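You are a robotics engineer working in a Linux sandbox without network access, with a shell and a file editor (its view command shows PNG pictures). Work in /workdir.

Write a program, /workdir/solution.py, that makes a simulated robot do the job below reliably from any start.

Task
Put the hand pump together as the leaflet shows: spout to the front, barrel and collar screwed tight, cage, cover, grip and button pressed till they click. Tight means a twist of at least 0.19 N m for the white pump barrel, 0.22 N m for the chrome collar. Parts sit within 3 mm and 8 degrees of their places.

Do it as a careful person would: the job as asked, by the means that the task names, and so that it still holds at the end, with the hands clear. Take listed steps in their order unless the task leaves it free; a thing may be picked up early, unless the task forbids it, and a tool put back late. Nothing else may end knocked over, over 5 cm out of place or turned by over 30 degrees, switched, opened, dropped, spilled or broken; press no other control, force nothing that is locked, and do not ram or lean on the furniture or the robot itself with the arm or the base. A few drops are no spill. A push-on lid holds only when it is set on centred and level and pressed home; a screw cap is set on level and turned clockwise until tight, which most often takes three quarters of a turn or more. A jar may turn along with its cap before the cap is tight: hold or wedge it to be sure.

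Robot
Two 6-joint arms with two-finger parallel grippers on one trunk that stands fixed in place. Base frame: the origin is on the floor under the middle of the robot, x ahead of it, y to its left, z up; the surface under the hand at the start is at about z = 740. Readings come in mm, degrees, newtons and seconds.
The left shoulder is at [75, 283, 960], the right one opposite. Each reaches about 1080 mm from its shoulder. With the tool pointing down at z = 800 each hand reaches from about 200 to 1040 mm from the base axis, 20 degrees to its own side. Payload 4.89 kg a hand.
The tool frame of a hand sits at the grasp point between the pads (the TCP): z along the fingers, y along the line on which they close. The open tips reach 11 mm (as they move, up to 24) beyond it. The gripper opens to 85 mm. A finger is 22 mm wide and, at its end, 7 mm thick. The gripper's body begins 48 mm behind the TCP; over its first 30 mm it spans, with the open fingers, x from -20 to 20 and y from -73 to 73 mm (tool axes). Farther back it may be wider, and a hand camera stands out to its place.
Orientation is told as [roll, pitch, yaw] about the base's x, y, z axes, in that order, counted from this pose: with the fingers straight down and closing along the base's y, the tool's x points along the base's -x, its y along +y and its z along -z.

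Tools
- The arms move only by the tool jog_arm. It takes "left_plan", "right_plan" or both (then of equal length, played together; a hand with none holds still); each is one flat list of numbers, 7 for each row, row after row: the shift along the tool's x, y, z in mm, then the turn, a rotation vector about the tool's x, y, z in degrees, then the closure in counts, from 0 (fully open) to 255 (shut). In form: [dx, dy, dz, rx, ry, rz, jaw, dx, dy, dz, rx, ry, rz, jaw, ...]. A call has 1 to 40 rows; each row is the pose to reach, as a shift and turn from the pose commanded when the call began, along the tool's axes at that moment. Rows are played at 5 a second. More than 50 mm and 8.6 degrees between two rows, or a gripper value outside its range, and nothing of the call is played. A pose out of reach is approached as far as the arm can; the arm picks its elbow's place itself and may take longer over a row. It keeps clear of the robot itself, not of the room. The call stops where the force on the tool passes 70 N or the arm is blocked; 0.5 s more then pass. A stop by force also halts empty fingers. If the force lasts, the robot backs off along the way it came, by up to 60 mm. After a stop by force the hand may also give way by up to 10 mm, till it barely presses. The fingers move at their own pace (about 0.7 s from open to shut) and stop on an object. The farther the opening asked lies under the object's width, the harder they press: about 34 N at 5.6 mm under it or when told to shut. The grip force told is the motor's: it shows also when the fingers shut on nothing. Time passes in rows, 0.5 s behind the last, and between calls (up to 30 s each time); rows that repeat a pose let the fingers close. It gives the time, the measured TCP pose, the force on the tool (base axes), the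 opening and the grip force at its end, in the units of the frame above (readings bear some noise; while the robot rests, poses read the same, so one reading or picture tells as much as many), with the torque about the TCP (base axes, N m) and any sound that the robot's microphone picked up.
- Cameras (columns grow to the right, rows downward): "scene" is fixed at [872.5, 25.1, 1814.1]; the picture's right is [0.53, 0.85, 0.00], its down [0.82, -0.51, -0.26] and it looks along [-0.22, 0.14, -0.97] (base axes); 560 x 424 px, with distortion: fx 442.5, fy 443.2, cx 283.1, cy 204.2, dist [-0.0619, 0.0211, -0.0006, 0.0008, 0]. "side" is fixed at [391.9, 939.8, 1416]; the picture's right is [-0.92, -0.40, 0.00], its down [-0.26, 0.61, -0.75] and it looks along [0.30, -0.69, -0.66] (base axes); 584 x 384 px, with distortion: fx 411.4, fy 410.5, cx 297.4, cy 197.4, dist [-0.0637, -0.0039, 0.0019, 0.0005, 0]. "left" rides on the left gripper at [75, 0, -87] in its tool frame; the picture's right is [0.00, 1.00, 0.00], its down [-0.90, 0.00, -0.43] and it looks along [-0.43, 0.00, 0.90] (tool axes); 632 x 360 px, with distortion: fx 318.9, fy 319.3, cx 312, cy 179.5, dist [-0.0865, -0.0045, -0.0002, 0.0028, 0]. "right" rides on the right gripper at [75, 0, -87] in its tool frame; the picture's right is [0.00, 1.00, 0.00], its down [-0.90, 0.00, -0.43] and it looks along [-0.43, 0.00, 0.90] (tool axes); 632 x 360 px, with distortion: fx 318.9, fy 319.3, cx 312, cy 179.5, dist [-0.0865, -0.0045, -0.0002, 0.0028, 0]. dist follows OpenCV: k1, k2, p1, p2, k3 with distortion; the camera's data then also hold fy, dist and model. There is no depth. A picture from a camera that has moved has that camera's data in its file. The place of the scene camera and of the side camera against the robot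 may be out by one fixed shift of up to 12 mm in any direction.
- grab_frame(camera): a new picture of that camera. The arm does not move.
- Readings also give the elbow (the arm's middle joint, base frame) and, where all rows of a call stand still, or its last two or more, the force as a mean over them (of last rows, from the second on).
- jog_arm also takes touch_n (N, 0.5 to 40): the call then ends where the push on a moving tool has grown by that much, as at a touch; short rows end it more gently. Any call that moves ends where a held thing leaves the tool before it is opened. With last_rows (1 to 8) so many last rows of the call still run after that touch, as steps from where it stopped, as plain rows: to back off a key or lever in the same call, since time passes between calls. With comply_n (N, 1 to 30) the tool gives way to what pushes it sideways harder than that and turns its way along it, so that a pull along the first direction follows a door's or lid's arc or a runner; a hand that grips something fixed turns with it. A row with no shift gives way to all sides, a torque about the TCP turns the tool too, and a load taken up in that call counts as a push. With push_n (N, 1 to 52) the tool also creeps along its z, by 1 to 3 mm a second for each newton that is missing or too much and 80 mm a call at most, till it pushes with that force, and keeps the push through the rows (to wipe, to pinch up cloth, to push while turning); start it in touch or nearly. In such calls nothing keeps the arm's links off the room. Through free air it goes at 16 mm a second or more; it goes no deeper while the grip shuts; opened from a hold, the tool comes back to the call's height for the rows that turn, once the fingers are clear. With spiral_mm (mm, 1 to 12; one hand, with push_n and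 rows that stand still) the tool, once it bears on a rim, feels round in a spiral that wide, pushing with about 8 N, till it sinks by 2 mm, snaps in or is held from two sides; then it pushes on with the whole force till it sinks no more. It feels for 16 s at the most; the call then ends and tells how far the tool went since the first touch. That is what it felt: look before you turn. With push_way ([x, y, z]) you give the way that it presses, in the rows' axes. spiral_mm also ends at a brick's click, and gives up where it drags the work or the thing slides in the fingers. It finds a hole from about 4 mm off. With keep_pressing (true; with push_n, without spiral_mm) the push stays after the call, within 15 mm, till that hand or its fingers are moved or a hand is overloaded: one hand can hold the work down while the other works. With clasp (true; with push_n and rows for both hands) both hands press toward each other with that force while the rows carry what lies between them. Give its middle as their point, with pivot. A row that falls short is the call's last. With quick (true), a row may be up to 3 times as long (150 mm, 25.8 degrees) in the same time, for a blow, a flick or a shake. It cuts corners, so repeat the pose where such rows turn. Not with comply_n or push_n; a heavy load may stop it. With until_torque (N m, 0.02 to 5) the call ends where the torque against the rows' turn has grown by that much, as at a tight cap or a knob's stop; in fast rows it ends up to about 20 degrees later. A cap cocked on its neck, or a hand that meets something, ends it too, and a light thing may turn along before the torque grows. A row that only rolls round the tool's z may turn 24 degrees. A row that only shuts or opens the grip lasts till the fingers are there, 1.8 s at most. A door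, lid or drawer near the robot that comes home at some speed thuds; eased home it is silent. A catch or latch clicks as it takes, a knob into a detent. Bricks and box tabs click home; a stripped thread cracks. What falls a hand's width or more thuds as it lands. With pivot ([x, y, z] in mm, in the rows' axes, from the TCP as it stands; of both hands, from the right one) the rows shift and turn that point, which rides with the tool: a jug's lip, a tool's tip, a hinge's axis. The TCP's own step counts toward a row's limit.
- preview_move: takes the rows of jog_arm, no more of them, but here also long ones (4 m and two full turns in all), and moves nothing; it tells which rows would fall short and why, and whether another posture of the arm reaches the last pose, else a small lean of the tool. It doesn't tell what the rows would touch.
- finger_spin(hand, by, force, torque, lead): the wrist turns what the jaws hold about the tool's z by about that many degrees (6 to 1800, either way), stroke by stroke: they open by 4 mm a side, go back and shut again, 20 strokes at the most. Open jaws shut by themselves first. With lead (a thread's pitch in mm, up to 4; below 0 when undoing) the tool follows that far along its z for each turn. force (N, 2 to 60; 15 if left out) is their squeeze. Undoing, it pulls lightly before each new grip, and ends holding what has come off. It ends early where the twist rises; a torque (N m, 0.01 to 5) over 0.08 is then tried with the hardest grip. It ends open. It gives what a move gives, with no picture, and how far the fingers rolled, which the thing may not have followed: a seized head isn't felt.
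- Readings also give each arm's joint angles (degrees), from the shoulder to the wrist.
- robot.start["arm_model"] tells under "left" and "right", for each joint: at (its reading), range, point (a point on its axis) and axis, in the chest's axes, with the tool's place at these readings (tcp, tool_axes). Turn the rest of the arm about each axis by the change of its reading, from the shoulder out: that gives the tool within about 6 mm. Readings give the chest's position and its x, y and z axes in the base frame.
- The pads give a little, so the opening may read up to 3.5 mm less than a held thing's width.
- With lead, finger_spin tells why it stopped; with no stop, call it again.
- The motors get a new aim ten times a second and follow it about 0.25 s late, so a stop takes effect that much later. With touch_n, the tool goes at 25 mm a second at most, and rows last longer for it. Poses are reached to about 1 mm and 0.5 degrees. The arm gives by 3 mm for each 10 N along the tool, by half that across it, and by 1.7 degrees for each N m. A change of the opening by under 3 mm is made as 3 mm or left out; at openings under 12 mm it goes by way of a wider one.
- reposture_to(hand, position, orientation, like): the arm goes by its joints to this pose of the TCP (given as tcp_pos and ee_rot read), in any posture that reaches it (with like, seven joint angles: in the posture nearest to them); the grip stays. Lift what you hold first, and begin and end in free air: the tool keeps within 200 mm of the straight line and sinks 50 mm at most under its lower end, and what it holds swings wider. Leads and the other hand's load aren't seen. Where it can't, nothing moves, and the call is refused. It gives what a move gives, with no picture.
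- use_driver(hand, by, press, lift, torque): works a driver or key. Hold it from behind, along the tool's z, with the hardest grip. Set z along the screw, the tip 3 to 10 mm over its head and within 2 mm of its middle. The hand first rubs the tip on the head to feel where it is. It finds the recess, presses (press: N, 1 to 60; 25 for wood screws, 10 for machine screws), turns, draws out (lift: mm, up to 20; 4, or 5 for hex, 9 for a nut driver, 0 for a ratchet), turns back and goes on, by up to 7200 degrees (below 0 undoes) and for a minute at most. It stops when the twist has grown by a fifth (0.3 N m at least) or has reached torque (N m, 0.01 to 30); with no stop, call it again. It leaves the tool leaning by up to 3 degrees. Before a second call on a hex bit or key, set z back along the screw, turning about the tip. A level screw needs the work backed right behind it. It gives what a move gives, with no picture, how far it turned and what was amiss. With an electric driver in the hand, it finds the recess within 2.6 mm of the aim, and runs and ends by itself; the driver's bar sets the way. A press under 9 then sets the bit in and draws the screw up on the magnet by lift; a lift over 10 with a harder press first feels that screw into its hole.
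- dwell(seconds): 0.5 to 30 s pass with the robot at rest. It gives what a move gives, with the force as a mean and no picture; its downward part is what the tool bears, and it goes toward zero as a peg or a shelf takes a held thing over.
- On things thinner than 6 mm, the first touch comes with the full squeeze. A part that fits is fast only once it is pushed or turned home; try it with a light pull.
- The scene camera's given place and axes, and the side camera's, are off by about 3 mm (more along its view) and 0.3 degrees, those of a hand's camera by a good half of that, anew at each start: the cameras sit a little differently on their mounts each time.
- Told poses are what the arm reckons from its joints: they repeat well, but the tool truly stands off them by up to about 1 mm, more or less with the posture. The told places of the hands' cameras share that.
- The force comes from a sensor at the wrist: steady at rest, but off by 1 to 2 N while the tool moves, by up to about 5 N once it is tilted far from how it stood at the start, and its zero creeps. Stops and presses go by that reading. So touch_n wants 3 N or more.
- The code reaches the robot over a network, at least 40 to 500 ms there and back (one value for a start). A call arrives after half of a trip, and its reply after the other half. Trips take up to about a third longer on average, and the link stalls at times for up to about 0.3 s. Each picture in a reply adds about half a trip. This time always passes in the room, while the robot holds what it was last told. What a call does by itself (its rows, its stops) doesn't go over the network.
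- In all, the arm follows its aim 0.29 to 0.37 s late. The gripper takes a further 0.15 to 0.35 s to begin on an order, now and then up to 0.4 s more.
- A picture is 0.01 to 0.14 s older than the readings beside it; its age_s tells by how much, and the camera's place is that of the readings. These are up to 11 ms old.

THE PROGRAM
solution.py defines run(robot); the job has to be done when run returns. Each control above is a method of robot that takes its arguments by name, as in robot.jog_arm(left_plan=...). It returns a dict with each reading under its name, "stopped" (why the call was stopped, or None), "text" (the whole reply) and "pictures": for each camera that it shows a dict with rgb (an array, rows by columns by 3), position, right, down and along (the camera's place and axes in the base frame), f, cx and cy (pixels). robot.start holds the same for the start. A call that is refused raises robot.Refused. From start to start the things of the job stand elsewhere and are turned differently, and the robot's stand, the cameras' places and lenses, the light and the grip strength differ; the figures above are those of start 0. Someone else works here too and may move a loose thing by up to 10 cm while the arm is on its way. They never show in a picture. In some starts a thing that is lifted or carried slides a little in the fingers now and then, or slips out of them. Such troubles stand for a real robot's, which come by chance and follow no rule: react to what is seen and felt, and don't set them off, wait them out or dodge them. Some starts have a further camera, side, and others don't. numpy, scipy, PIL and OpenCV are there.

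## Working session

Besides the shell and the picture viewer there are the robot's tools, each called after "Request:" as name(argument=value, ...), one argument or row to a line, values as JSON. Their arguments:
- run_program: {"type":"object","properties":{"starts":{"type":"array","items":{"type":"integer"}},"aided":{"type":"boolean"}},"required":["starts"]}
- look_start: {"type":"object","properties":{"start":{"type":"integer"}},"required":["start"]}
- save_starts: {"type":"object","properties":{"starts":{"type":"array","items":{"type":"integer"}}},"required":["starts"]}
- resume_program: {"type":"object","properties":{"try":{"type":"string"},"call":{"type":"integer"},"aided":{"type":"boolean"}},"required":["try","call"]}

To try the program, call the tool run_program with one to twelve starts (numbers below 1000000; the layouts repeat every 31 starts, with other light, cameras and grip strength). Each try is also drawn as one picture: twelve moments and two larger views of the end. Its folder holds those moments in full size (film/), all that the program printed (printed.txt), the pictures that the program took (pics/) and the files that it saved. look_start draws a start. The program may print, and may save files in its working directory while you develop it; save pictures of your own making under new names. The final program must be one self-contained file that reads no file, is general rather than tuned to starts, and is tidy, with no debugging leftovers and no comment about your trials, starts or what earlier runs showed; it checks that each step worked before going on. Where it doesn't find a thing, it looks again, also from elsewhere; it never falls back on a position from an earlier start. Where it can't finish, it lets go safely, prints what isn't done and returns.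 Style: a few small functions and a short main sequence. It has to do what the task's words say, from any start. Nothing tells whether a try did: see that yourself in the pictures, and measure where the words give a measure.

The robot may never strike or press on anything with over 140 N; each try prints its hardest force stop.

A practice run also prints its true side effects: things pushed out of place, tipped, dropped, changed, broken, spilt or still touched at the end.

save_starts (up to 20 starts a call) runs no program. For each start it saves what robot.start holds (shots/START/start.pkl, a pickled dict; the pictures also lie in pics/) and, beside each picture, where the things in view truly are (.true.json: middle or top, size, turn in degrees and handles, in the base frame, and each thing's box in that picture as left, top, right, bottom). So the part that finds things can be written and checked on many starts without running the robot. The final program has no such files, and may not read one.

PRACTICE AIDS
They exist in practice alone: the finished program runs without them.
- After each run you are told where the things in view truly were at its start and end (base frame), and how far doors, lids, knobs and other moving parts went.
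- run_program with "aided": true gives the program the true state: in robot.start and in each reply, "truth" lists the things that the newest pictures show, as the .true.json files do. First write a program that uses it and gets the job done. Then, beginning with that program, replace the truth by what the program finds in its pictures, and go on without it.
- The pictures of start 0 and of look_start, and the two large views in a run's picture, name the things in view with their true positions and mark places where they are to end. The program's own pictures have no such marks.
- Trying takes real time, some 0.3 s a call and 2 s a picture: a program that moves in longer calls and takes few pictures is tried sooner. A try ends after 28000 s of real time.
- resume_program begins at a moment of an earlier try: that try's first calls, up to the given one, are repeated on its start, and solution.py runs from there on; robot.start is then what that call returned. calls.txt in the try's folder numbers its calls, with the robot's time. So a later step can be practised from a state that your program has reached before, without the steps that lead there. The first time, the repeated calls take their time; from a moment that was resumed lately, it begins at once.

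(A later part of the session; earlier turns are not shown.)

```bash
cd /workdir; cat src/h_job.py src/z_main.py; cat dev/debug.py dev/build.py
```

```text
# ---------------------------------------------------------------- looking round

SURVEY = {"right": [(690, -100, 1080, 25.5), (690, -260, 1080, 25.5), (760, -260, 1060, 0), (760, -100, 1060, 0)],
          "left": [(690, y, 1080, 25.5) for y in (560, 400, 240, 80)] + [(725, 80, 1127, 0), (725, 240, 1127, 0)]}


def survey(arms, aside=0):
    """Looks over the whole table with both hand cameras and notes what stands where."""
    views = []
    for arm in arms[::-1]:
        own = []
        for x, y, z, pitch in SURVEY[arm.side]:
            R = about("y", pitch) @ DOWN
            arm.travel(arm.raised(pose([x, y + aside, z] - R @ CAMERA[:3, 3], R), 0, 0), OPEN)
            own.append(arm.look())
        arm.camera.balance(own)
        views += own
    arms[0].room.study(views)
    return views


def sight_in(arm, shape, T, point):
    """Looks at a point of a thing from all round, which fixes both the thing's pose and the camera's place on the hand."""
    views = []
    for yaw, height in ((0, 75), (-70, 55), (-145, 85), (0, 125), (70, 85), (145, 55)):
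        tools = pose(carry(T, point) + np.outer(height + np.arange(0, 80, 10), UP), about("z", yaw) @ DOWN)
        usable = (arm.reach(tools) > 0) & (arm.clearance(tools, OPEN, horizon=15) > 12)
        if usable.any():
            arm.travel(tools[usable.argmax()], OPEN)
            views.append(arm.look())
    if len(views) > 2:
        T, = calibrate([shape], [centre_camera(shape, T, views)], views, (4, 3, 2, 2, 2))
    if len(views) < 3 or edge_support(shape, T, views) < 0.3:
        raise Trouble(f"the {arm.side} camera can't be sighted in")
    return T


def get_bearings(arms):
    """Finds everything, and fixes the cameras' places and the pump's axis."""
    (left, right), room = arms, arms[0].room
    views = survey(arms)
    room.base = sight_in(left, BASE, room.base, 45 * UP)
    sight_in(right, BOARD, room.board, BOARD.corners.min(0) + 20 * UP)
    room.study(views)


def look_at(arms, part, back, point=None):
    """Three views of the place where a part was last seen."""
    point = carry(arms[0].room.parts[part], part.shape.middle if point is None else point)
    for arm in sorted(arms, key=lambda arm: norm(point[:2] - arm.pan[:2]) - 150 * arm.sign - 1e3 * arm.sign * (point[2] > 820)):
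        views = []
        while len(views) < 3 and (T := vantage(arm, point, part, views, back)) is not None:
            arm.travel(T, OPEN)
            views.append(arm.look())
        if views:
            return views
    raise Trouble(f"no camera gets near the {part.name}")


def locate(arms, part):
    """Finds a loose part afresh: where it was, then farther round, then on the whole table."""
    room = arms[0].room
    for aside in (0, 0, 60, -50):
        if part not in room.parts:
            survey(arms, aside)
        if part in room.parts:
            views = look_at(arms, part, 70)
            if room.inspect(part, views):
                room.review(views)
                return views
            views += look_at(arms, part, 170)
            region = room.around(part, 160)
            del room.parts[part]
            room.parts.update(room.search([part], views, region, 4))
    raise Lost(f"the {part.name} is nowhere to be seen")


def sight_spout(arms):
    """Measures how the spout is turned on the barrel, and where its valve seat is."""
    room = arms[0].room
    views = look_at(arms, SPOUT, 70, [SPOUT_SEAT, 0, 36])
    hiding = [(part.shape, room.parts[part]) for part in room.fitted if part is not SPOUT]
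    starts = room.home(SPOUT) @ pose([0, 0, 0], about("z", np.arange(-9, 9.1, 3)))
    fits = [fit(SPOUT.shape, T, views, (1, 1, 0.5, 0.01, 0.01, 3), hiding=hiding) for T in starts]
    T = max(fits, key=lambda T: edge_support(SPOUT.shape, T, views, hiding))
    room.parts[SPOUT] = fit(Shape(SPOUT.shape.bodies[1]), T, views, (1, 1, 0.3, 0.01, 0.01, 0.01), (2, 2), hiding=hiding)
    return departure(T, room.home(SPOUT))[5]


# ---------------------------------------------------------------- handling

def pick(arm, part, grasp, there, views):
    """Takes a part and lifts it; views are those that showed where it lies."""
    room, T = arm.room, arm.room.parts[part]
    arm.travel(backed(T @ grasp, HOVER), opening_for(part))
    if views:
        view = arm.look()
        T = room.parts[part] = settle(part, T, [view] + [other for other in views if other.camera is view.camera])
        if likeness(part, T, [view]) < -0.1:
            raise Trouble(f"the {part.name} is no longer where it was")
    goal = T @ grasp
    arm.slide(backed(goal, 25))
    arm.feel(shifted(goal, -2 * part.thin * UP), 1.5 + 2.5 * part.thin, 4, 9)
    if norm(arm.tool[:3, 3] - goal[:3, 3]) > 3.5:
        raise Trouble(f"the fingers met something on their way to the {part.name}")
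    arm.grip(max(part.width - 8, 0))
    if abs(arm.width - part.width + 2.5 * (part is SEAL)) > 2.5 + (part is SEAL):
        raise Trouble(f"the fingers did not get the {part.name}")
    off = departure(np.linalg.inv(arm.tool) @ T, np.linalg.inv(grasp)) * [part is not GASKET, 0, 1, 0, 1, 1]
    arm.load = part, nudge(np.linalg.inv(there), off, np.linalg.inv(there)[:3, 3])
    if not room.threaded(part):
        arm.slide(shifted(arm.aim, LIFT * UP))


def check_hold(arm):
    """Looks whether the part has slid in the fingers, and notes how it lies in them now. The gasket swings in its pinch."""
    (part, held), view = arm.load, arm.look()
    T = arm.tool @ held
    if part is GASKET:
        slides, spread, axes = np.outer((0, -3, 3, -6, 6), T[:3, 0]), (3, 1, 0.3, 2, 2, 0.1), T[:3, :3]
    else:
        across = unit(np.cross(arm.tool[:3, 1], UP))
        axes = np.c_[across, arm.tool[:3, 1], np.cross(across, arm.tool[:3, 1])]
        slides, spread = np.outer((0, 3, 6, 9), -UP), (0.3, 0.3, 1.5, 0.5, 3, 1)
    fits = [fit(part.shape, shifted(T, slid), [view], spread, (5, 4, 3, 2), axes) for slid in slides]
    scores = [edge_support(part.shape, U, [view]) - 0.02 * k for k, U in enumerate(fits)]
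    U = fits[np.argmax(scores)]
    if max(scores) > 0.4 and norm(carry(U, part.shape.corners) - carry(T, part.shape.corners)).max() > 2 * (part is not GASKET):
        arm.load = part, np.linalg.inv(arm.tool) @ U


def tool_for(arm, place):
    return place @ np.linalg.inv(arm.load[1])


def release(arm):
    part, held = arm.load
    arm.room.parts[part], arm.load = arm.tool @ held, None
    arm.grip(opening_for(part) - 3)
    arm.slide(backed(arm.aim, HOVER - 10))


def set_down(arm, place):
    arm.travel(tool_for(arm, shifted(place, LIFT * UP)))
    check_hold(arm)
    arm.slide(tool_for(arm, shifted(place, 14 * UP)))
    arm.feel(tool_for(arm, shifted(place, -4 * UP)), 6, 4, 9)
    release(arm)


def landing(room, part):
    """The pose at which a part is let go. The gasket, held by its wall, is hooked over the barrel's top."""
    if part is not GASKET:
        return room.home(part)
    T = shifted(room.home(part), (room.entry(part) + 1 - room.home(part)[2, 3]) * UP)
    return nudge(T, np.r_[0, 0, 0, 6 * T[:3, 0]], carry(T, [0, GASKET_WALL, 0]))


def fetch(arms, part):
    """Gets a part into the left hand, upright; if it lies amiss or too far off, it is moved first."""
    left, room = arms[0], arms[0].room
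    for _ in range(6):
        views = [] if room.standoff(part) < np.inf else locate(arms, part)
        if tilt(room.parts[part]) < 1:
            way = plan(left, part, fitting_grasps(part), landing(room, part)[None], 0)[1]
            if way:
                return pick(left, part, *way[:2], views)
        move(arms, part, views)
    raise Trouble(f"the {part.name} can't be brought upright")


def make_room(arms):
    """Moves the parts aside that the growing pump would hem in."""
    room = arms[0].room
    for part in PARTS[PARTS.index(GASKET):]:
        if part in room.parts and room.crowded(carry(room.parts[part], part.shape.middle)[:2]):
            move(arms, part, locate(arms, part))


def move(arms, part, views):
    """Puts a part on a free spot: upright in the left arm's reach, or a step nearer to that."""
    best = (-np.inf, None, None)
    for option in plan_move(arms, part):
        best = max(best, option, key=lambda o: o[0])
        if best[0] > 0:
            break
    if best[1] is None:
        raise Trouble(f"there is no way to take the {part.name}")
    _, arm, (grasp, there, place) = best
    pick(arm, part, grasp, there, views)
    set_down(arm, place)


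# ---------------------------------------------------------------- fitting

SEATED = 2.4


def seat(arm, part):
    """Lowers the held part onto the pump as far as it goes; where it meets a rim, it tries a little aside."""
    room = arm.room
    place = landing(room, part)
    over = room.entry(part) - place[2, 3] + 5 * (part is GASKET)
    arm.travel(tool_for(arm, shifted(place, (over + 22) * UP)))
    check_hold(arm)
    for radius, way in [(0, 0), *itertools.product((1.4, 2.8), (0, 180, 60, 240, 120, 300))]:
        goal = tool_for(arm, shifted(place, about("z", float(way))[:, 0] * radius))
        arm.slide(shifted(goal, (over + 5) * UP))
        arm.feel(shifted(goal, -4 * UP), 4 + part.proud)
        if (arm.tool @ arm.load[1])[2, 3] < room.home(part)[2, 3] + part.proud:
            return
        arm.slide(shifted(goal, (over + 8) * UP), touch=15)
        if arm.stopped:
            return
    raise Trouble(f"the {part.name} does not go on")


def tighten(arm, part):
    """Screws the held part down until the twist is reached."""
    arm.room.parts[part], arm.load = arm.room.home(part), None
    for _ in range(3):
        arm.read(arm.robot.finger_spin(hand=arm.side, by=1500, force=30, torque=part.twist, lead=2))
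        arm.aim, arm.opening = arm.tool, arm.width
        if "rose to the torque" in arm.stopped:
            return arm.slide(backed(arm.aim, HOVER - 10))
    raise Trouble(f"the {part.name} does not get tight")


def push_home(arm, part):
    """Pushes on a part with the finger tips, until it clicks if it should, and notes how high it then stands."""
    room, home = arm.room, arm.room.home(part)
    down = pose(home[:3, 3] + (part.top + tip_reach(part.straddle)) * UP, room.base[:3, :3] @ DOWN)
    start = max(room.entry(part) - home[2, 3] + 3, 12) if part.straddle else 12
    room.parts[part] = home
    arm.travel(shifted(down, (start + 12) * UP), part.straddle)
    arm.slide(shifted(down, start * UP))
    arm.feel(shifted(down, -5 * UP), 6.5, 7)
    for force in (22, 36, 50) if part.clicks else (15,):
        height = arm.tool[2, 3] - down[2, 3]
        if -SEATED < height < part.proud and (not arm.clicked if part.clicks else height > 1.5 and not part.twist):
            arm.play(np.array([arm.aim] * 8), push_n=force)
            arm.slide(shifted(down, (height + 5) * UP))
            arm.feel(shifted(down, -5 * UP), 6.5, 7)
    room.parts[part] = shifted(home, (arm.tool[2, 3] - down[2, 3]) * UP)
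    arm.slide(shifted(down, (start + 12) * UP))
    if room.standoff(part) < -SEATED:
        room.drop(part)


def install(arms, part):
    """Fits one part and checks that it is home. One that was left on the pump is felt for first."""
    left, room = arms[0], arms[0].room
    left.clicked = False
    if room.standoff(part) < np.inf:
        push_home(left, part)
    if room.standoff(part) > SEATED:
        fetch(arms, part)
        if not room.threaded(part):
            seat(left, part)
        if part.twist:
            tighten(left, part)
        else:
            release(left)
        push_home(left, part)
    if room.standoff(part) > SEATED:
        raise Trouble(f"the {part.name} is not on its seat")
    room.parts[part] = room.home(part)
    if part in (SPOUT, COLLAR):
        sight_spout(arms)
    room.fitted.append(part)


def recover(arm):
    """Gets a hand away from where it is, and sets down what it holds."""
    if arm.load:
        part, held = arm.load
        arm.slide(shifted(arm.aim, HOVER * UP))
        spots = arm.room.spots(part, [arm])
        places, worth = next(resting_places(part, spots, True, arm.pan))
        load, arm.load = arm.load, None
        worth = worth + ease(arm, part, places @ np.linalg.inv(held), opening_for(part))
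        arm.load = load
        set_down(arm, places[worth.argmax()])
    elif arm.clearance(arm.aim[None], arm.width, horizon=16)[0] < 15:
        arm.grip(min(max(arm.opening, arm.width) + 8, OPEN))
        arm.slide(backed(arm.aim, HOVER - 10))


def persist(arms, step, *what):
    """Tries a step again after trouble, a few times."""
    for left in range(5, -1, -1):
        try:
            return step(*what)
        except Trouble as trouble:
            print(trouble)
            for arm in arms:
                with contextlib.suppress(Trouble):
                    recover(arm)
            if not left:
                raise


def run(robot):
    room = Room()
    left, right = arms = [Arm(robot, side, room) for side in ("left", "right")]
    left.other, right.other = right, left
    try:
        persist(arms, get_bearings, arms)
        persist(arms, make_room, arms)
        for part in PARTS:
            persist(arms, install, arms, part)
        print("The pump is put together.")
    except (Trouble, Lost, robot.Refused) as trouble:
        print(f"Stopped: {trouble}. Not done:", ", ".join(part.name for part in PARTS if part not in room.fitted))
    for arm in arms:
        with contextlib.suppress(Trouble, robot.Refused):
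            arm.travel(arm.rest)
import pickle, time, traceback, base64, zlib
np.set_printoptions(precision=1, suppress=True, linewidth=200)
_NAMES = {'blue valve ball':'ball','black gasket':'gasket','chrome spout':'spout','green outlet valve':'valve','orange plunger':'plunger','grey guide bush':'bush','red rod seal':'seal','yellow ball cage':'cage','white pump barrel':'barrel','chrome valve cover':'cover','chrome collar':'collar','black ribbed grip':'grip','grey grip button':'button'}
_S = dict(n=0, t=0.0, truth={}, views=[], snaps={}, last='')
_log = open('log.txt', 'w')
def _say(*a):
    print(f"[{_S['n']} {_S['t']:.0f}s]", *a, file=_log, flush=True)
class _Spy:
    def __init__(s, robot):
        s.robot, s.start, s.Refused = robot, robot.start, robot.Refused
        s.note(robot.start)
    def note(s, r):
        _S['t'] = r.get('t', _S['t'])
        for t in r.get('truth') or []:
            _S['truth'][_NAMES.get(t['name'], t['name'])] = t
    def __getattr__(s, name):
        def call(**kw):
            _S['n'] += 1; _S['last'] = name
            try: r = getattr(s.robot, name)(**kw)
            except s.Refused as e:
                _say('REFUSED', name, e, kw); raise
            s.note(r)
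            if name == 'grab_frame':
                _S['pic'] = dict(r['pictures'][kw['camera']]); _S['pic']['rgb'] = cv2.imencode('.png', _S['pic']['rgb'])[1]
            else:
                side = kw.get('hand') or ('left' if 'left_plan' in kw else 'right')
                opts = {k: v for k, v in kw.items() if 'plan' not in k and k != 'hand'}
                extra = [l for l in r['text'].split('\n') if any(w in l for w in ('heard', 'reach', 'spiral', 'sank', 'felt', 'rolled'))]
                _say('     .', name[:3], side[0], len(kw.get(side + '_plan', [])) // 7, opts or '', np.array(r[side + '_tcp_pos']), np.array(r[side + '_ee_rot']), 'F', np.array(r[side + '_contact_force']), 'w', r[side + '_grip_width'], r[side + '_grasp_force'], (r['stopped'] or '')[:110], *extra)
            return r
        return call
def _err(part, T):
    t = _S['truth'].get(part.name)
    c = carry(T, part.shape.middle)
    return f"{part.name} at {c} tilt {tilt(T):.1f}" + (f" err {c - t['centre']} true tilt {t['tilt']}" if t else '')
def _state(arms):
    room = arms[0].room
    return dict(board=room.board, base=room.base, leaflet=room.leaflet, table=room.table, tops=room.tops,
                fixtures=[([b.corners if isinstance(b, Hull) else (b.inner, b.outer, b.low, b.high) for b in sh.bodies], U) for sh, U in room.fixtures],
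                parts={p.name: U for p, U in room.parts.items()}, fitted=[p.name for p in room.fitted],
                arms=[dict(mount=a.camera.mount, tint=a.camera.tint, aim=a.aim, opening=a.opening, load=a.load and (a.load[0].name, a.load[1])) for a in arms])
def _restore(arms, d):
    room = arms[0].room; P = {p.name: p for p in PARTS}
    room.board = d.get('board')
    room.base, room.leaflet, room.table, room.tops = d['base'], d['leaflet'], d['table'], d['tops']
    room.fixtures = [(Shape(*[Tube(*b) if isinstance(b, tuple) else Hull(b) for b in bs]), U) for bs, U in d['fixtures']]
    room.parts = {P[k]: U for k, U in d['parts'].items()}; room.fitted = [P[k] for k in d['fitted']]
    for a, e in zip(arms, d['arms']):
        a.camera.mount, a.camera.tint, a.aim, a.opening = e['mount'], e['tint'], e['aim'], e['opening']
        a.load = e['load'] and (P[e['load'][0]], e['load'][1])
def _wrap(name, before=None, after=None):
    if name not in globals(): return
    f = globals()[name]
    def g(*a, **k):
        if before: before(*a, **k)
        try: r = f(*a, **k)
        except (Trouble, Lost) as e:
            if not hasattr(e, 'told'):
                e.told = True; _say('!! TROUBLE', e, [x.name for x in traceback.extract_tb(e.__traceback__) if x.name != 'g'])
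            raise
        if after: after(r, *a, **k)
        return r
    globals()[name] = g
def _look(self, _f=Arm.look):
    v = _f(self)
    _S['views'].append(dict(n=_S['n'], pic=_S['pic'], side=self.side, tool=self.tool, width=self.width, mount=self.camera.mount, tint=self.camera.tint, truth=dict(_S['truth']),
                            parts={p.name: U for p, U in self.room.parts.items()}, load=self.load and (self.load[0].name, self.load[1]), by=[x.name for x in traceback.extract_stack() if x.name != 'g'][-2]))
    return v
Arm.look = _look
def _snap(arms, part):
    _S['snaps'][_S['n']] = _state(arms); _say('==== INSTALL', part.name, 'last', _S['last']); _dump()
def _dump():
    pickle.dump(dict(views=_S['views'], snaps=_S['snaps']), open('rec.pkl', 'wb'))
_wrap('install', _snap)
_wrap('survey', None, lambda r, arms, *a: _say('survey found', len(arms[0].room.parts)))
_wrap('get_bearings', None, lambda r, arms, *a: (_say('bearings', *['\n      ' + _err(p, T) for p, T in arms[0].room.parts.items()]), _S['snaps'].update({_S['n']: _state(arms)})))
_wrap('sight_in', None, lambda r, arm, *a: _say('axis', arm.side, r[:3, 3].round(2).tolist(), 'yaw %.2f' % departure(r, np.eye(4))[5], 'mount', departure(arm.camera.mount, CAMERA).round(2).tolist()))
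_wrap('locate', None, lambda r, arms, part, *a: _say('located', _err(part, arms[0].room.parts[part])))
_wrap('examine', None, lambda r, part, *a: _say('  examine %.2f' % r[0], _err(part, r[1])))
_wrap('sight_spout', None, lambda r, arms: _say('spout yaw %.1f' % r, 'seat', carry(arms[0].room.parts[SPOUT], [SPOUT_SEAT, 0, 0]), _S['truth'].get('spout', {}).get('yaw')))
_wrap('make_room'); _wrap('fetch'); _wrap('move')
def _review(self, views, _f=Room.review):
    old = dict(self.parts); _f(self, views)
    for p, T in self.parts.items():
        if T is not old.get(p): _say('REVIEW moved', _err(p, T))
Room.review = _review
_wrap('pick', lambda arm, part, grasp, *a: _say('pick', arm.side, part.name, 'lean %.0f tool tilt %.0f' % (180 - tilt(grasp), 180 - tilt(arm.room.parts[part] @ grasp)), grasp[:3, 3]))
_wrap('check_hold', lambda arm, *a: _S.update(held=arm.load[1]), lambda r, arm, *a: _say('  hold', _err(arm.load[0], arm.tool @ arm.load[1]), 'changed', departure(arm.load[1], _S['held'])))
_wrap('set_down', lambda arm, place: _say('set_down', arm.side, place[:3, 3], 'tilt %.0f' % tilt(place)))
_wrap('seat', lambda arm, part: _say('seat', part.name), lambda r, arm, part: _say('seated', part.name, arm.load and departure(arm.tool @ arm.load[1], arm.room.home(part))[:3]))
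_wrap('tighten', lambda arm, part: _say('tighten', part.name))
_wrap('push_home', None, lambda r, arm, part: _say('PUSHED', part.name, '%.1f' % arm.room.standoff(part), 'clicked', arm.clicked))
_wrap('recover', lambda arm: _say('recover', arm.side))
RESUME = None
ONLY = None
_run = run
def run(robot):
    robot = _Spy(robot)
    try:
        if RESUME:
            n, d = pickle.loads(zlib.decompress(base64.b64decode(RESUME))); _S['n'] = n
            globals()['get_bearings'] = lambda arms: _restore(arms, d)
            if d['fitted']: globals()['make_room'] = lambda arms: None
            globals()['install'] = (lambda f: lambda arms, part: None if part in arms[0].room.fitted else f(arms, part))(install)
        if ONLY:
            def stop(arms, part, f=install):
                if PARTS.index(part) > [p.name for p in PARTS].index(ONLY): raise SystemExit
                f(arms, part)
            globals()['install'] = stop
        _run(robot)
    except SystemExit:
        pass
    except BaseException:
        _say(traceback.format_exc()); raise
    finally:
        _say('END cpu', round(time.process_time())); _dump()
import sys,glob,pickle,base64,zlib
s=''.join(open(f).read() for f in sorted(glob.glob('/workdir/src/*.py')))
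for extra in sys.argv[1:]:
    if '@' in extra:   # try@call : resume state
        t,n=extra.split('@'); d=pickle.load(open(f'/workdir/runs/{t}/rec.pkl','rb'))['snaps'][int(n)]
        s+='\nRESUME=%r\n'%base64.b64encode(zlib.compress(pickle.dumps((int(n),d)))).decode()
    else: s+='\n\n'+(open(f'/workdir/dev/{extra}.py').read() if '=' not in extra else extra+'\n')
open('/workdir/solution.py','w').write(s); compile(s,'solution.py','exec'); print(len(s.split('\n')),'lines')
```

```bash
cd /workdir; python3 dev/build.py debug; df -h . | tail -1; du -sh runs
```

```text
1663 lines
/dev/vda        252G  2.6G   79G   4% /
988M	runs
```

Request:
run_program(
  starts=[0,1,2,3,7,8],
  aided=true,
)

```text
start 0: the program ran to its end; ended at 1439 s after 539 calls; force stops 0; side effects: none; picture: runs/028_start0/film.png
truly, at the start (base frame, mm): blue valve ball middle [738.0, 129.0, 748.0], turned 131.0 degrees; black gasket middle [678.0, 129.0, 748.0], turned -75.0 degrees; chrome spout middle [685.0, 623.0, 758.0], turned 79.0 degrees; green outlet valve middle [925.0, 129.0, 749.0], turned 128.0 degrees; orange plunger middle [578.0, 36.0, 789.0], turned -95.0 degrees; grey guide bush middle [766.0, -77.0, 756.0], turned -173.0 degrees; red rod seal middle [881.0, 105.0, 750.0], turned 71.0 degrees; yellow ball cage middle [626.0, 3.0, 759.0], turned 95.0 degrees; white pump barrel middle [647.0, 361.0, 767.0], turned -32.0 degrees; chrome valve cover middle [691.0, -155.0, 752.0], turned -5.0 degrees; chrome collar middle [774.0, 70.0, 765.0], turned -90.0 degrees; black ribbed grip middle [712.0, 475.0, 750.0], turned 137.0 degrees; grey grip button middle [779.0, -10.0, 763.0], turned -90.0 degrees; hand pump leaflet middle [893.0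, 464.0, 873.0], turned -89.0 degrees; small draining board middle [744.0, -5.0, 750.0], turned -90.0 degrees
truly, at the end (base frame, mm): blue valve ball middle [744.0, 230.0, 809.0], turned -133.0 degrees; black gasket middle [743.0, 231.0, 837.0], turned -10.0 degrees; chrome spout middle [710.0, 230.0, 857.0], turned -92.0 degrees; green outlet valve middle [689.0, 231.0, 876.0], turned 145.0 degrees; orange plunger middle [745.0, 230.0, 871.0], turned -74.0 degrees; grey guide bush middle [744.0, 230.0, 881.0], turned -150.0 degrees; red rod seal middle [744.0, 230.0, 892.0], turned 46.0 degrees; yellow ball cage middle [744.0, 230.0, 811.0], turned 101.0 degrees; white pump barrel middle [744.0, 230.0, 835.0], turned 168.0 degrees; chrome valve cover middle [688.0, 231.0, 879.0], turned 76.0 degrees; chrome collar middle [744.0, 230.0, 884.0], turned -89.0 degrees; black ribbed grip middle [745.0, 230.0, 918.0], turned 122.0 degrees; grey grip button middle [745.0, 230.0, 929.0], turned -75.0 degrees; white hose elbow middle [689.0, 749.0, 769.0], turned -90.0 degrees; red outlet valve middle [629.0, 795.0, 758.0], turned -90.0 degrees; green pressure sensor middle [754.0, 760.0, 762.0], turned -90.0 degrees
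the fingers did not get the seal
The pump is put together.

start 1: the program ran to its end; ended at 1421 s after 550 calls; force stops 0; side effects: none; picture: runs/028_start1/film.png
truly, at the start (base frame, mm): blue valve ball middle [1018.0, -51.0, 748.0], turned 27.0 degrees; black gasket middle [941.0, 131.0, 742.0], turned 91.0 degrees; chrome spout middle [748.0, 523.0, 758.0], turned -47.0 degrees; green outlet valve middle [627.0, 122.0, 749.0], turned 43.0 degrees; orange plunger middle [973.0, -161.0, 797.0], turned 11.0 degrees; grey guide bush middle [706.0, 40.0, 756.0], turned -61.0 degrees; red rod seal middle [833.0, -195.0, 747.0], turned 96.0 degrees; yellow ball cage middle [754.0, -63.0, 759.0], turned -87.0 degrees; white pump barrel middle [686.0, 200.0, 785.0], turned -91.0 degrees; chrome valve cover middle [808.0, -113.0, 759.0], turned 91.0 degrees; chrome collar middle [884.0, 19.0, 765.0], turned -87.0 degrees; black ribbed grip middle [705.0, 325.0, 750.0], turned -136.0 degrees; grey grip button middle [894.0, -61.0, 763.0], turned -87.0 degrees
truly, at the end (base frame, mm): blue valve ball middle [794.0, 180.0, 809.0], turned -156.0 degrees; black gasket middle [795.0, 180.0, 837.0], turned 54.0 degrees; chrome spout middle [760.0, 179.0, 857.0], turned -90.0 degrees; green outlet valve middle [739.0, 180.0, 876.0], turned 52.0 degrees; orange plunger middle [795.0, 180.0, 871.0], turned 51.0 degrees; grey guide bush middle [794.0, 180.0, 881.0], turned -33.0 degrees; red rod seal middle [795.0, 180.0, 892.0], turned 58.0 degrees; yellow ball cage middle [794.0, 180.0, 811.0], turned -60.0 degrees; white pump barrel middle [794.0, 180.0, 835.0], turned -75.0 degrees; chrome valve cover middle [738.0, 179.0, 879.0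], turned 95.0 degrees; chrome collar middle [794.0, 180.0, 884.0], turned -96.0 degrees; black ribbed grip middle [795.0, 180.0, 918.0], turned -136.0 degrees; grey grip button middle [795.0, 180.0, 929.0], turned -61.0 degrees; red outlet valve middle [679.0, 745.0, 758.0], turned -90.0 degrees; white hose elbow middle [739.0, 699.0, 769.0], turned -90.0 degrees; blue inlet valve middle [679.0, 800.0, 758.0], turned -90.0 degrees
the fingers met something on their way to the seal
the fingers met something on their way to the seal
The pump is put together.

start 2: the program ran to its end; ended at 1392 s after 530 calls; force stops 0; side effects: none; picture: runs/028_start2/film.png
truly, at the start (base frame, mm): blue valve ball middle [618.0, 74.0, 748.0], turned -35.0 degrees; black gasket middle [951.0, -156.0, 746.0], turned -116.0 degrees; chrome spout middle [747.0, 398.0, 758.0], turned -102.0 degrees; green outlet valve middle [815.0, -274.0, 757.0], turned 136.0 degrees; orange plunger middle [924.0, 71.0, 789.0], turned 155.0 degrees; grey guide bush middle [866.0, 73.0, 748.0], turned -72.0 degrees; red rod seal middle [893.0, -41.0, 750.0], turned 83.0 degrees; yellow ball cage middle [671.0, -168.0, 759.0], turned -87.0 degrees; white pump barrel middle [656.0, 183.0, 785.0], turned -120.0 degrees; chrome valve cover middle [725.0, -213.0, 759.0], turned -163.0 degrees; chrome collar middle [802.0, -87.0, 765.0], turned -87.0 degrees; black ribbed grip middle [741.0, 229.0, 750.0], turned -179.0 degrees; grey grip button middle [811.0, -166.0, 763.0], turned -87.0 degrees; small draining board middle [776.0, -163.0, 750.0], turned -87.0 degrees
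truly, at the end (base frame, mm): blue valve ball middle [794.0, 80.0, 809.0], turned -20.0 degrees; black gasket middle [794.0, 81.0, 837.0], turned -79.0 degrees; chrome spout middle [760.0, 80.0, 857.0], turned -91.0 degrees; green outlet valve middle [738.0, 81.0, 876.0], turned 168.0 degrees; orange plunger middle [795.0, 80.0, 871.0], turned -180.0 degrees; grey guide bush middle [794.0, 80.0, 881.0], turned -105.0 degrees; red rod seal middle [794.0, 80.0, 892.0], turned 68.0 degrees; yellow ball cage middle [794.0, 80.0, 811.0], turned -57.0 degrees; white pump barrel middle [794.0, 80.0, 835.0], turned -109.0 degrees; chrome valve cover middle [738.0, 81.0, 879.0], turned -139.0 degrees; chrome collar middle [794.0, 80.0, 884.0], turned -79.0 degrees; black ribbed grip middle [795.0, 80.0, 918.0], turned -168.0 degrees; grey grip button middle [795.0, 80.0, 929.0], turned -53.0 degrees; red outlet valve middle [679.0, 645.0, 758.0], turned -90.0 degrees; white hose elbow middle [739.0, 599.0, 769.0], turned -90.0 degrees; blue inlet valve middle [679.0, 700.0, 758.0], turned -90.0 degrees
the bush slipped out of the fingers
The pump is put together.

start 3: the program ran to its end; ended at 1293 s after 494 calls; force stops 0; side effects: none; picture: runs/028_start3/film.png
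truly, at the start (base frame, mm): blue valve ball middle [688.0, 325.0, 748.0], turned -30.0 degrees; black gasket middle [740.0, 249.0, 742.0], turned 96.0 degrees; chrome spout middle [732.0, 482.0, 758.0], turned -104.0 degrees; green outlet valve middle [935.0, -27.0, 757.0], turned -166.0 degrees; orange plunger middle [915.0, -118.0, 797.0], turned 53.0 degrees; grey guide bush middle [677.0, 26.0, 748.0], turned -36.0 degrees; red rod seal middle [717.0, -104.0, 750.0], turned -172.0 degrees; yellow ball cage middle [769.0, -15.0, 759.0], turned -67.0 degrees; white pump barrel middle [824.0, 370.0, 785.0], turned -92.0 degrees; chrome valve cover middle [826.0, -202.0, 751.0], turned 162.0 degrees; chrome collar middle [895.0, 44.0, 765.0], turned -94.0 degrees; black ribbed grip middle [733.0, 387.0, 750.0], turned -83.0 degrees; grey grip button middle [894.0, -36.0, 763.0], turned -94.0 degrees; small draining board middle [860.0, -29.0, 750.0], turned -94.0 degrees
truly, at the end (base frame, mm): blue valve ball middle [844.0, 180.0, 809.0], turned -30.0 degrees; black gasket middle [844.0, 181.0, 837.0], turned 91.0 degrees; chrome spout middle [810.0, 181.0, 857.0], turned -92.0 degrees; orange plunger middle [845.0, 181.0, 871.0], turned 61.0 degrees; grey guide bush middle [844.0, 180.0, 881.0], turned -14.0 degrees; red rod seal middle [844.0, 181.0, 892.0], turned -137.0 degrees; yellow ball cage middle [844.0, 180.0, 811.0], turned -47.0 degrees; white pump barrel middle [844.0, 180.0, 835.0], turned -101.0 degrees; chrome valve cover middle [788.0, 181.0, 879.0], turned -170.0 degrees; chrome collar middle [844.0, 180.0, 884.0], turned -106.0 degrees; black ribbed grip middle [845.0, 181.0, 918.0], turned -89.0 degrees; grey grip button middle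 [845.0, 181.0, 929.0], turned -71.0 degrees; red outlet valve middle [729.0, 745.0, 758.0], turned -90.0 degrees; white hose elbow middle [789.0, 700.0, 769.0], turned -90.0 degrees; blue inlet valve middle [729.0, 800.0, 758.0], turned -90.0 degrees
the fingers did not get the seal
The pump is put together.

start 7: the program ran to its end; ended at 1171 s after 442 calls; force stops 0; side effects: none; picture: runs/028_start7/film.png
truly, at the start (base frame, mm): blue valve ball middle [832.0, -264.0, 756.0], turned 101.0 degrees; black gasket middle [890.0, 7.0, 742.0], turned -83.0 degrees; chrome spout middle [655.0, 388.0, 758.0], turned -77.0 degrees; green outlet valve middle [735.0, -252.0, 757.0], turned 148.0 degrees; orange plunger middle [911.0, -163.0, 789.0], turned 41.0 degrees; grey guide bush middle [605.0, -266.0, 756.0], turned 84.0 degrees; red rod seal middle [657.0, -6.0, 742.0], turned -42.0 degrees; yellow ball cage middle [600.0, -181.0, 759.0], turned -45.0 degrees; white pump barrel middle [668.0, 193.0, 785.0], turned -83.0 degrees; chrome valve cover middle [671.0, -211.0, 759.0], turned 37.0 degrees; chrome collar middle [738.0, -105.0, 765.0], turned 96.0 degrees; black ribbed grip middle [642.0, 294.0, 750.0], turned -134.0 degrees; grey grip button middle [749.0, -164.0, 763.0], turned -90.0 degrees; small draining board middle [714.0, -159.0, 750.0], turned -90.0 degrees; hand pump leaflet middle [878.0, 330.0, 873.0], turned -86.0 degrees
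truly, at the end (base frame, mm): black gasket middle [745.0, 79.0, 837.0], turned -106.0 degrees; chrome spout middle [710.0, 79.0, 857.0], turned -89.0 degrees; green outlet valve middle [688.0, 78.0, 876.0], turned 156.0 degrees; orange plunger middle [745.0, 80.0, 871.0], turned 67.0 degrees; grey guide bush middle [744.0, 80.0, 881.0], turned 132.0 degrees; red rod seal middle [744.0, 79.0, 892.0], turned 12.0 degrees; yellow ball cage middle [744.0, 80.0, 811.0], turned 0.0 degrees; white pump barrel middle [744.0, 80.0, 835.0], turned -78.0 degrees; chrome valve cover middle [688.0, 79.0, 879.0], turned 67.0 degrees; chrome collar middle [744.0, 80.0, 884.0], turned 112.0 degrees; black ribbed grip middle [745.0, 80.0, 918.0], turned -140.0 degrees; grey grip button middle [745.0, 80.0, 929.0], turned -57.0 degrees; red outlet valve middle [629.0, 645.0, 758.0], turned -90.0 degrees; white hose elbow middle [689.0, 599.0, 769.0], turned -90.0 degrees; blue inlet valve middle [629.0, 700.0, 758.0], turned -90.0 degrees; brass thumb nut middle [689.0, 675.0, 755.0], turned -90.0 degrees
The pump is put together.

start 8: the program ran to its end; ended at 373 s after 153 calls; force stops 0; side effects: none; picture: runs/028_start8/film.png
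truly, at the start (base frame, mm): blue valve ball middle [562.0, 364.0, 748.0], turned 91.0 degrees; black gasket middle [603.0, 150.0, 742.0], turned -16.0 degrees; chrome spout middle [723.0, 587.0, 758.0], turned -176.0 degrees; green outlet valve middle [920.0, 67.0, 749.0], turned -168.0 degrees; orange plunger middle [578.0, 67.0, 789.0], turned 22.0 degrees; grey guide bush middle [880.0, 187.0, 748.0], turned -36.0 degrees; red rod seal middle [934.0, 20.0, 742.0], turned -71.0 degrees; yellow ball cage middle [639.0, -5.0, 759.0], turned -90.0 degrees; white pump barrel middle [702.0, 359.0, 767.0], turned -151.0 degrees; chrome valve cover middle [713.0, -156.0, 751.0], turned -166.0 degrees; chrome collar middle [774.0, 70.0, 765.0], turned -90.0 degrees; black ribbed grip middle [671.0, 445.0, 750.0], turned -86.0 degrees; grey grip button middle [779.0, -10.0, 763.0], turned -90.0 degrees; small draining board middle [744.0, -5.0, 750.0], turned -90.0 degrees; hand pump leaflet middle [889.0, 489.0, 873.0], turned -91.0 degrees
truly, at the end (base frame, mm): blue valve ball middle [744.0, 230.0, 809.0], turned 85.0 degrees; black gasket middle [603.0, 150.0, 742.0], turned -16.0 degrees; chrome spout middle [723.0, 587.0, 758.0], turned -176.0 degrees; green outlet valve middle [920.0, 67.0, 749.0], turned -168.0 degrees; orange plunger middle [578.0, 67.0, 789.0], turned 22.0 degrees; grey guide bush middle [880.0, 187.0, 748.0], turned -36.0 degrees; red rod seal middle [934.0, 20.0, 742.0], turned -71.0 degrees; yellow ball cage middle [744.0, 230.0, 811.0], turned -63.0 degrees; white pump barrel middle [702.0, 359.0, 767.0], turned -151.0 degrees; chrome valve cover middle [713.0, -156.0, 751.0], turned -166.0 degrees; chrome collar middle [774.0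, 70.0, 765.0], turned -90.0 degrees; black ribbed grip middle [671.0, 445.0, 750.0], turned -86.0 degrees; grey grip button middle [779.0, -10.0, 763.0], turned -90.0 degrees; white hose elbow middle [689.0, 749.0, 769.0], turned -90.0 degrees; red outlet valve middle [629.0, 795.0, 758.0], turned -90.0 degrees; hand pump leaflet middle [889.0, 489.0, 873.0], turned -91.0 degrees
the barrel is no longer where it was
the barrel is no longer where it was
the barrel is no longer where it was
the barrel is no longer where it was
the barrel is no longer where it was
the barrel is no longer where it was
Stopped: the barrel is no longer where it was. Not done: barrel, gasket, spout, plunger, bush, seal, collar, valve, cover, grip, button
```

```bash
cd /workdir; cp -r src /workdir/dev/src_028; grep -v '   \. ' runs/028_start0/log.txt | cut -c1-200
```

```text
[22 33s] survey found 12
[34 74s] axis left [744.04, 229.19, 740.0] yaw -0.03 mount [-0.3, -0.36, -1.49, 0.04, 0.28, 0.01]
[47 106s] axis right [744.61, -4.74, 740.0] yaw -0.08 mount [0.98, 0.72, -1.09, -0.11, -0.07, -0.01]
[47 106s] bearings 
      barrel at [647.  360.6 766.7] tilt 99.1 err [ 0.  -0.4 -0.3] true tilt 99 
      grip at [711.8 474.2 750.6] tilt 1.6 err [-0.2 -0.8  0.6] true tilt 0 
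      gasket at [677.4 128.1 747.6] tilt 10.9 err [-0.6 -0.9 -0.4] true tilt 13 
      spout at [684.9 623.3 757. ] tilt 5.1 err [-0.1  0.3 -1. ] true tilt 0 
      cage at [625.7   3.2 759.7] tilt 1.4 err [-0.3  0.2  0.7] true tilt 0 
      plunger at [578.1  36.2 791.1] tilt 0.3 err [0.1 0.2 2.1] true tilt 0 
      seal at [880.1 104.3 750. ] tilt 5.4 err [-0.9 -0.7 -0. ] true tilt 0 
      collar at [773.4  69.6 765.2] tilt 1.4 err [-0.6 -0.4  0.2] true tilt 0 
      button at [778.1 -10.5 763.8] tilt 0.9 err [-0.9 -0.5  0.8] true tilt 0 
      bush at [765.5 -77.1 757.6] tilt 1.7 err [-0.5 -0.1  1.6] true tilt 0 
      valve at [923.6 128.8 749.2] tilt 6.3 err [-1.4 -0.2  0.2] true tilt 0 
      ball at [737.1 127.6 749. ] tilt 0.0 err [-0.9 -1.4  1. ] true tilt 169
[47 106s] ==== INSTALL ball last grab_frame
[55 144s]   examine 0.95 ball at [737.9 127.5 747.9] tilt 0.0 err [-0.1 -1.5 -0.1] true tilt 169
[55 144s]   examine 0.95 ball at [737.9 127.5 747.9] tilt 0.0 err [-0.1 -1.5 -0.1] true tilt 169
[55 144s] located ball at [737.9 127.5 747.9] tilt 0.0 err [-0.1 -1.5 -0.1] true tilt 169
[55 144s] pick left ball lean 0 tool tilt 0 [ 0.   7.  28.5]
[61 156s] seat ball
[63 160s]   hold ball at [743.8 229.1 838.9] tilt 0.1 err [ 0.8 -0.9 -0.1] true tilt 168 changed [0. 0. 0. 0. 0. 0.]
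[65 165s] seated ball [ 0.4 -0.1 -0.2]
[71 174s] PUSHED ball -0.4 clicked False
[71 174s] ==== INSTALL cage last jog_arm
[78 195s]   examine 0.98 cage at [625.9   2.1 758.6] tilt 0.0 err [-0.1 -0.9 -0.4] true tilt 0
[78 195s]   examine 0.99 cage at [625.9   2.1 758.6] tilt 0.0 err [-0.1 -0.9 -0.4] true tilt 0
[78 195s] located cage at [625.9   2.1 758.6] tilt 0.0 err [-0.1 -0.9 -0.4] true tilt 0
[78 195s] pick left cage lean 0 tool tilt 0 [ 0.   0.  29.8]
[84 213s] seat cage
[86 218s]   hold cage at [744.2 229.4 849.5] tilt 0.2 err [ 0.2 -0.6 -0.5] true tilt 0 changed [0. 0. 0. 0. 0. 0.]
[88 223s] seated cage [0.2 0.  1.4]
[97 237s] PUSHED cage -0.3 clicked True
[97 237s] ==== INSTALL barrel last jog_arm
[104 254s]   examine 0.90 barrel at [647.7 360.1 766.8] tilt 99.0 err [ 0.7 -0.9 -0.2] true tilt 99
[104 254s]   examine 0.90 barrel at [647.7 360.1 766.8] tilt 99.0 err [ 0.7 -0.9 -0.2] true tilt 99
[104 254s] located barrel at [647.7 360.1 766.8] tilt 99.0 err [ 0.7 -0.9 -0.2] true tilt 99
[104 254s] pick left barrel lean 52 tool tilt 47 [-15.    0.   72.2]
[110 276s] set_down left [724. 378. 740.] tilt 0
[112 282s]   hold barrel at [723.6 378.5 819.3] tilt 0.2 err [-0.4 -0.5  1.3] true tilt 0 changed [0. 0. 0. 0. 0. 0.]
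[123 307s]   examine 0.86 barrel at [724.4 378.4 785. ] tilt 0.0 err [ 0.4 -0.6 -0. ] true tilt 0
[123 307s]   examine 0.87 barrel at [724.4 378.4 785. ] tilt 0.0 err [ 0.4 -0.6 -0. ] true tilt 0
[123 307s] located barrel at [724.4 378.4 785. ] tilt 0.0 err [ 0.4 -0.6 -0. ] true tilt 0
[123 307s] pick left barrel lean 0 tool tilt 0 [ 0.   0.  84.5]
[129 326s] seat barrel
[131 330s]   hold barrel at [743.7 229.1 887.7] tilt 0.3 err [-0.3 -0.9 -0.3] true tilt 0 changed [0. 0. 0. 0. 0. 0.]
[133 335s] seated barrel [-0.3  0.4  5.9]
[133 335s] tighten barrel
[140 436s] PUSHED barrel 0.1 clicked False
[140 436s] ==== INSTALL gasket last jog_arm
[147 454s]   examine 0.73 gasket at [678.  127.6 747.3] tilt 12.9 err [-0.  -1.4 -0.7] true tilt 13
[147 454s]   examine 0.73 gasket at [678.  127.5 747.3] tilt 12.7 err [ 0.  -1.5 -0.7] true tilt 13
[147 454s] located gasket at [678.  127.6 747.3] tilt 12.9 err [-0.  -1.4 -0.7] true tilt 13
[147 454s] pick left gasket lean 20 tool tilt 8 [24.   4.4 27. ]
[153 470s] set_down left [738. 380. 740.] tilt 0
[155 477s]   hold gasket at [737.5 380.2 777.2] tilt 3.4 err [ 0.5 -1.8 -3.8] true tilt 11 changed [-0.3 -0.4 -0.4  3.  -1.   1.1]
[166 501s]   examine 0.82 gasket at [738.5 380.9 742. ] tilt 0.0 err [ 0.5 -0.1 -0. ] true tilt 0
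[166 501s]   examine 0.82 gasket at [738.5 380.9 742. ] tilt 0.0 err [ 0.5 -0.1 -0. ] true tilt 0
[166 501s] located gasket at [738.5 380.9 742. ] tilt 0.0 err [ 0.5 -0.1 -0. ] true tilt 0
[166 501s] pick left gasket lean 20 tool tilt 20 [-2.  24.3 27. ]
[172 515s] seat gasket
[174 519s]   hold gasket at [741.  229.7 909.3] tilt 6.9 err [ 0.  -1.3 -0.7] true tilt 7 changed [ 3.2  0.3 -0.8 -0.7  1.2  0.3]
[176 524s] seated gasket [-0.1  0.5 43. ]
[182 536s] PUSHED gasket 0.0 clicked False
[182 536s] ==== INSTALL spout last jog_arm
[189 554s]   examine 0.58 spout at [685.7 622.1 758. ] tilt 0.0 err [ 0.7 -0.9  0. ] true tilt 0
[189 554s]   examine 0.59 spout at [685.4 622.2 758. ] tilt 0.0 err [ 0.4 -0.8  0. ] true tilt 0
[189 554s] located spout at [685.4 622.2 758. ] tilt 0.0 err [ 0.4 -0.8  0. ] true tilt 0
[189 554s] pick left spout lean 0 tool tilt 0 [ 0.   0.  29.7]
[195 566s] seat spout
[197 573s]   hold spout at [710.4 229.2 920.4] tilt 0.2 err [ 0.4 -0.8  0.4] true tilt 0 changed [0. 0. 0. 0. 0. 0.]
[199 579s] seated spout [ 0.8 -0.2  0.2]
[205 592s] PUSHED spout 0.1 clicked False
[212 608s] spout yaw 0.0 seat [688.4 229.  838.5] -90.0
[212 608s] ==== INSTALL plunger last grab_frame
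[218 622s]   examine 0.71 plunger at [578.   35.2 789. ] tilt 0.0 err [ 0.  -0.8 -0. ] true tilt 0
[218 622s]   examine 0.71 plunger at [578.   35.2 789. ] tilt 0.0 err [ 0.  -0.8 -0. ] true tilt 0
[218 622s] located plunger at [578.   35.2 789. ] tilt 0.0 err [ 0.  -0.8 -0. ] true tilt 0
[218 622s] pick left plunger lean 0 tool tilt 0 [ 0.   0.  96.3]
[224 637s] seat plunger
[226 643s]   hold plunger at [744.2 228.9 951. ] tilt 0.2 err [ 0.2 -1.1 -0. ] true tilt 0 changed [0. 0. 0. 0. 0. 0.]
[228 650s] seated plunger [ 0.4 -0.3  0. ]
[234 660s] PUSHED plunger -0.1 clicked False
[234 660s] ==== INSTALL bush last jog_arm
[241 678s]   examine 0.73 bush at [765.8 -78.  755.8] tilt 0.0 err [-0.2 -1.  -0.2] true tilt 0
[241 678s]   examine 0.73 bush at [765.8 -78.  755.8] tilt 0.0 err [-0.2 -1.  -0.2] true tilt 0
[241 678s]   examine 0.33 button at [765.  -78.3 761.2] tilt 23.1 err [-14.  -68.3  -1.8] true tilt 0
[241 678s] located bush at [765.8 -78.  755.8] tilt 0.0 err [-0.2 -1.  -0.2] true tilt 0
[241 678s] pick left bush lean 0 tool tilt 0 [ 0.   0.  31.6]
[247 695s] seat bush
[249 701s]   hold bush at [744.9 229.9 950. ] tilt 0.4 err [-0.1 -0.1 -0. ] true tilt 0 changed [0. 0. 0. 0. 0. 0.]
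[251 707s] seated bush [0.8 0.2 5.9]
[257 719s] PUSHED bush 0.1 clicked False
[257 719s] ==== INSTALL seal last jog_arm
[264 736s]   examine 0.83 seal at [880.7 103.9 750.5] tilt 0.0 err [-0.3 -1.1  0.5] true tilt 0
[264 736s]   examine 0.83 seal at [880.7 103.9 750.5] tilt 0.0 err [-0.3 -1.1  0.5] true tilt 0
[264 736s] located seal at [880.7 103.9 750.5] tilt 0.0 err [-0.3 -1.1  0.5] true tilt 0
[264 736s] pick left seal lean 0 tool tilt 0 [ 0.   0.  24.3]
[269 751s] !! TROUBLE the fingers did not get the seal ['pick']
[269 751s] recover left
[271 754s] recover right
[271 754s] ==== INSTALL seal last jog_arm
[278 771s]   examine 0.86 seal at [879.9 104.7 750.5] tilt 0.0 err [-0.1 -1.3  0.5] true tilt 0
[278 771s]   examine 0.86 seal at [880.  104.6 750.5] tilt 0.0 err [-0.  -1.4  0.5] true tilt 0
[278 771s] located seal at [879.9 104.7 750.5] tilt 0.0 err [-0.1 -1.3  0.5] true tilt 0
[278 771s] pick left seal lean 0 tool tilt 0 [ 0.   0.  24.3]
[284 787s] seat seal
[286 792s]   hold seal at [744.1 229.2 944.6] tilt 0.2 err [ 1.1 -0.8  0.6] true tilt 0 changed [0. 0. 0. 0. 0. 0.]
[288 796s] seated seal [ 0.1 -0.4 29.7]
[294 806s] PUSHED seal -0.1 clicked False
[294 806s] ==== INSTALL collar last jog_arm
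[301 824s]   examine 0.46 collar at [774.4  67.8 765. ] tilt 0.0 err [ 0.4 -1.2 -0. ] true tilt 0
[301 824s]   examine 0.46 collar at [774.4  67.8 765. ] tilt 0.0 err [ 0.4 -1.2 -0. ] true tilt 0
[301 824s] located collar at [774.4  67.8 765. ] tilt 0.0 err [ 0.4 -1.2 -0. ] true tilt 0
[301 824s] pick left collar lean 0 tool tilt 0 [ 0.   0.  35.2]
[307 839s] seat collar
[309 844s]   hold collar at [744.1 229.3 958.5] tilt 0.2 err [ 0.1 -0.7 -0.5] true tilt 1 changed [0. 0. 0. 0. 0. 0.]
[311 850s] seated collar [0.2 0.1 5.6]
[311 850s] tighten collar
[318 957s] PUSHED collar 0.1 clicked False
[324 968s] spout yaw -2.0 seat [689.4 230.4 839. ] -92.0
[324 968s] ==== INSTALL valve last grab_frame
[330 985s]   examine 0.84 valve at [924.5 128.2 748.8] tilt 0.0 err [-0.5 -0.8 -0.2] true tilt 0
[330 985s]   examine 0.84 valve at [924.5 128.2 748.8] tilt 0.0 err [-0.5 -0.8 -0.2] true tilt 0
[330 985s] located valve at [924.5 128.2 748.8] tilt 0.0 err [-0.5 -0.8 -0.2] true tilt 0
[330 985s] pick left valve lean 0 tool tilt 0 [-6.8  1.8 33.8]
[336 1001s] seat valve
[338 1008s]   hold valve at [689.1 230.7 905.5] tilt 0.1 err [ 0.1 -0.3 -0.5] true tilt 1 changed [0. 0. 0. 0. 0. 0.]
[340 1012s] seated valve [-0.1 -0.1  5.9]
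[346 1021s] PUSHED valve -0.4 clicked False
[346 1021s] ==== INSTALL cover last jog_arm
[368 1056s] survey found 12
[390 1098s] survey found 12
[412 1139s] survey found 12
[434 1180s] survey found 13
[441 1205s]   examine 0.74 cover at [ 690.4 -156.4  751.9] tilt 90.0 err [-0.6 -1.4 -0.1] true tilt 89
[441 1205s]   examine 0.73 cover at [ 690.5 -156.4  751.9] tilt 90.0 err [-0.5 -1.4 -0.1] true tilt 89
[441 1205s] located cover at [ 690.4 -156.4  751.9] tilt 90.0 err [-0.6 -1.4 -0.1] true tilt 89
[441 1205s] pick right cover lean 45 tool tilt 45 [-13.    0.   26.4]
[448 1229s] set_down right [644. -26. 748.] tilt 0
[450 1236s]   hold cover at [644.  -25.5 794.8] tilt 0.3 err [-0.  -0.5  0.8] true tilt 1 changed [0. 0. 0. 0. 0. 0.]
[462 1266s]   examine 0.75 cover at [643.9 -26.1 759.5] tilt 0.0 err [-0.1 -1.1  0.5] true tilt 0
[462 1266s]   examine 0.75 cover at [643.9 -26.1 759.5] tilt 0.0 err [-0.1 -1.1  0.5] true tilt 0
[462 1266s] located cover at [643.9 -26.1 759.5] tilt 0.0 err [-0.1 -1.1  0.5] true tilt 0
[462 1266s] pick left cover lean 0 tool tilt 0 [ 0.   0.  32.9]
[468 1284s] seat cover
[470 1289s]   hold cover at [688.9 230.9 918.2] tilt 0.1 err [-0.1 -0.1  0.2] true tilt 0 changed [0. 0. 0. 0. 0. 0.]
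[473 1295s] seated cover [ 0.4 -0.3  6.7]
[482 1309s] PUSHED cover -0.2 clicked True
[482 1309s] ==== INSTALL grip last jog_arm
[489 1327s]   examine 0.92 grip at [713.  473.9 750. ] tilt 0.0 err [ 1.  -1.1 -0. ] true tilt 0
[489 1327s]   examine 0.92 grip at [712.9 473.9 750. ] tilt 0.0 err [ 0.9 -1.1 -0. ] true tilt 0
[489 1327s] located grip at [712.9 473.9 750. ] tilt 0.0 err [ 0.9 -1.1 -0. ] true tilt 0
[489 1327s] pick left grip lean 0 tool tilt 0 [ 0.   0.  26.5]
[495 1344s] seat grip
[497 1349s]   hold grip at [742.7 228.7 951.9] tilt 0.2 err [-0.3 -1.3 -0.1] true tilt 0 changed [0. 0. 0. 0. 0. 0.]
[499 1354s] seated grip [-0.3 -0.1  1.1]
[508 1370s] PUSHED grip -0.8 clicked True
[508 1370s] ==== INSTALL button last jog_arm
[515 1388s]   examine 0.79 button at [778.9 -12.9 762.8] tilt 0.0 err [-0.1 -1.9 -0.2] true tilt 0
[515 1388s]   examine 0.76 button at [778.9 -12.6 762.8] tilt 0.0 err [-0.1 -1.6 -0.2] true tilt 0
[515 1388s] located button at [778.9 -12.9 762.8] tilt 0.0 err [-0.1 -1.9 -0.2] true tilt 0
[515 1388s] pick left button lean 0 tool tilt 0 [ 0.   0.  30.3]
[521 1404s] seat button
[523 1409s]   hold button at [744.  229.  960.2] tilt 0.3 err [ 0.  -1.   0.2] true tilt 0 changed [0. 0. 0. 0. 0. 0.]
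[525 1414s] seated button [ 0.4 -0.7  0.6]
[537 1434s] PUSHED button -0.9 clicked True
[539 1438s] END cpu 128
```

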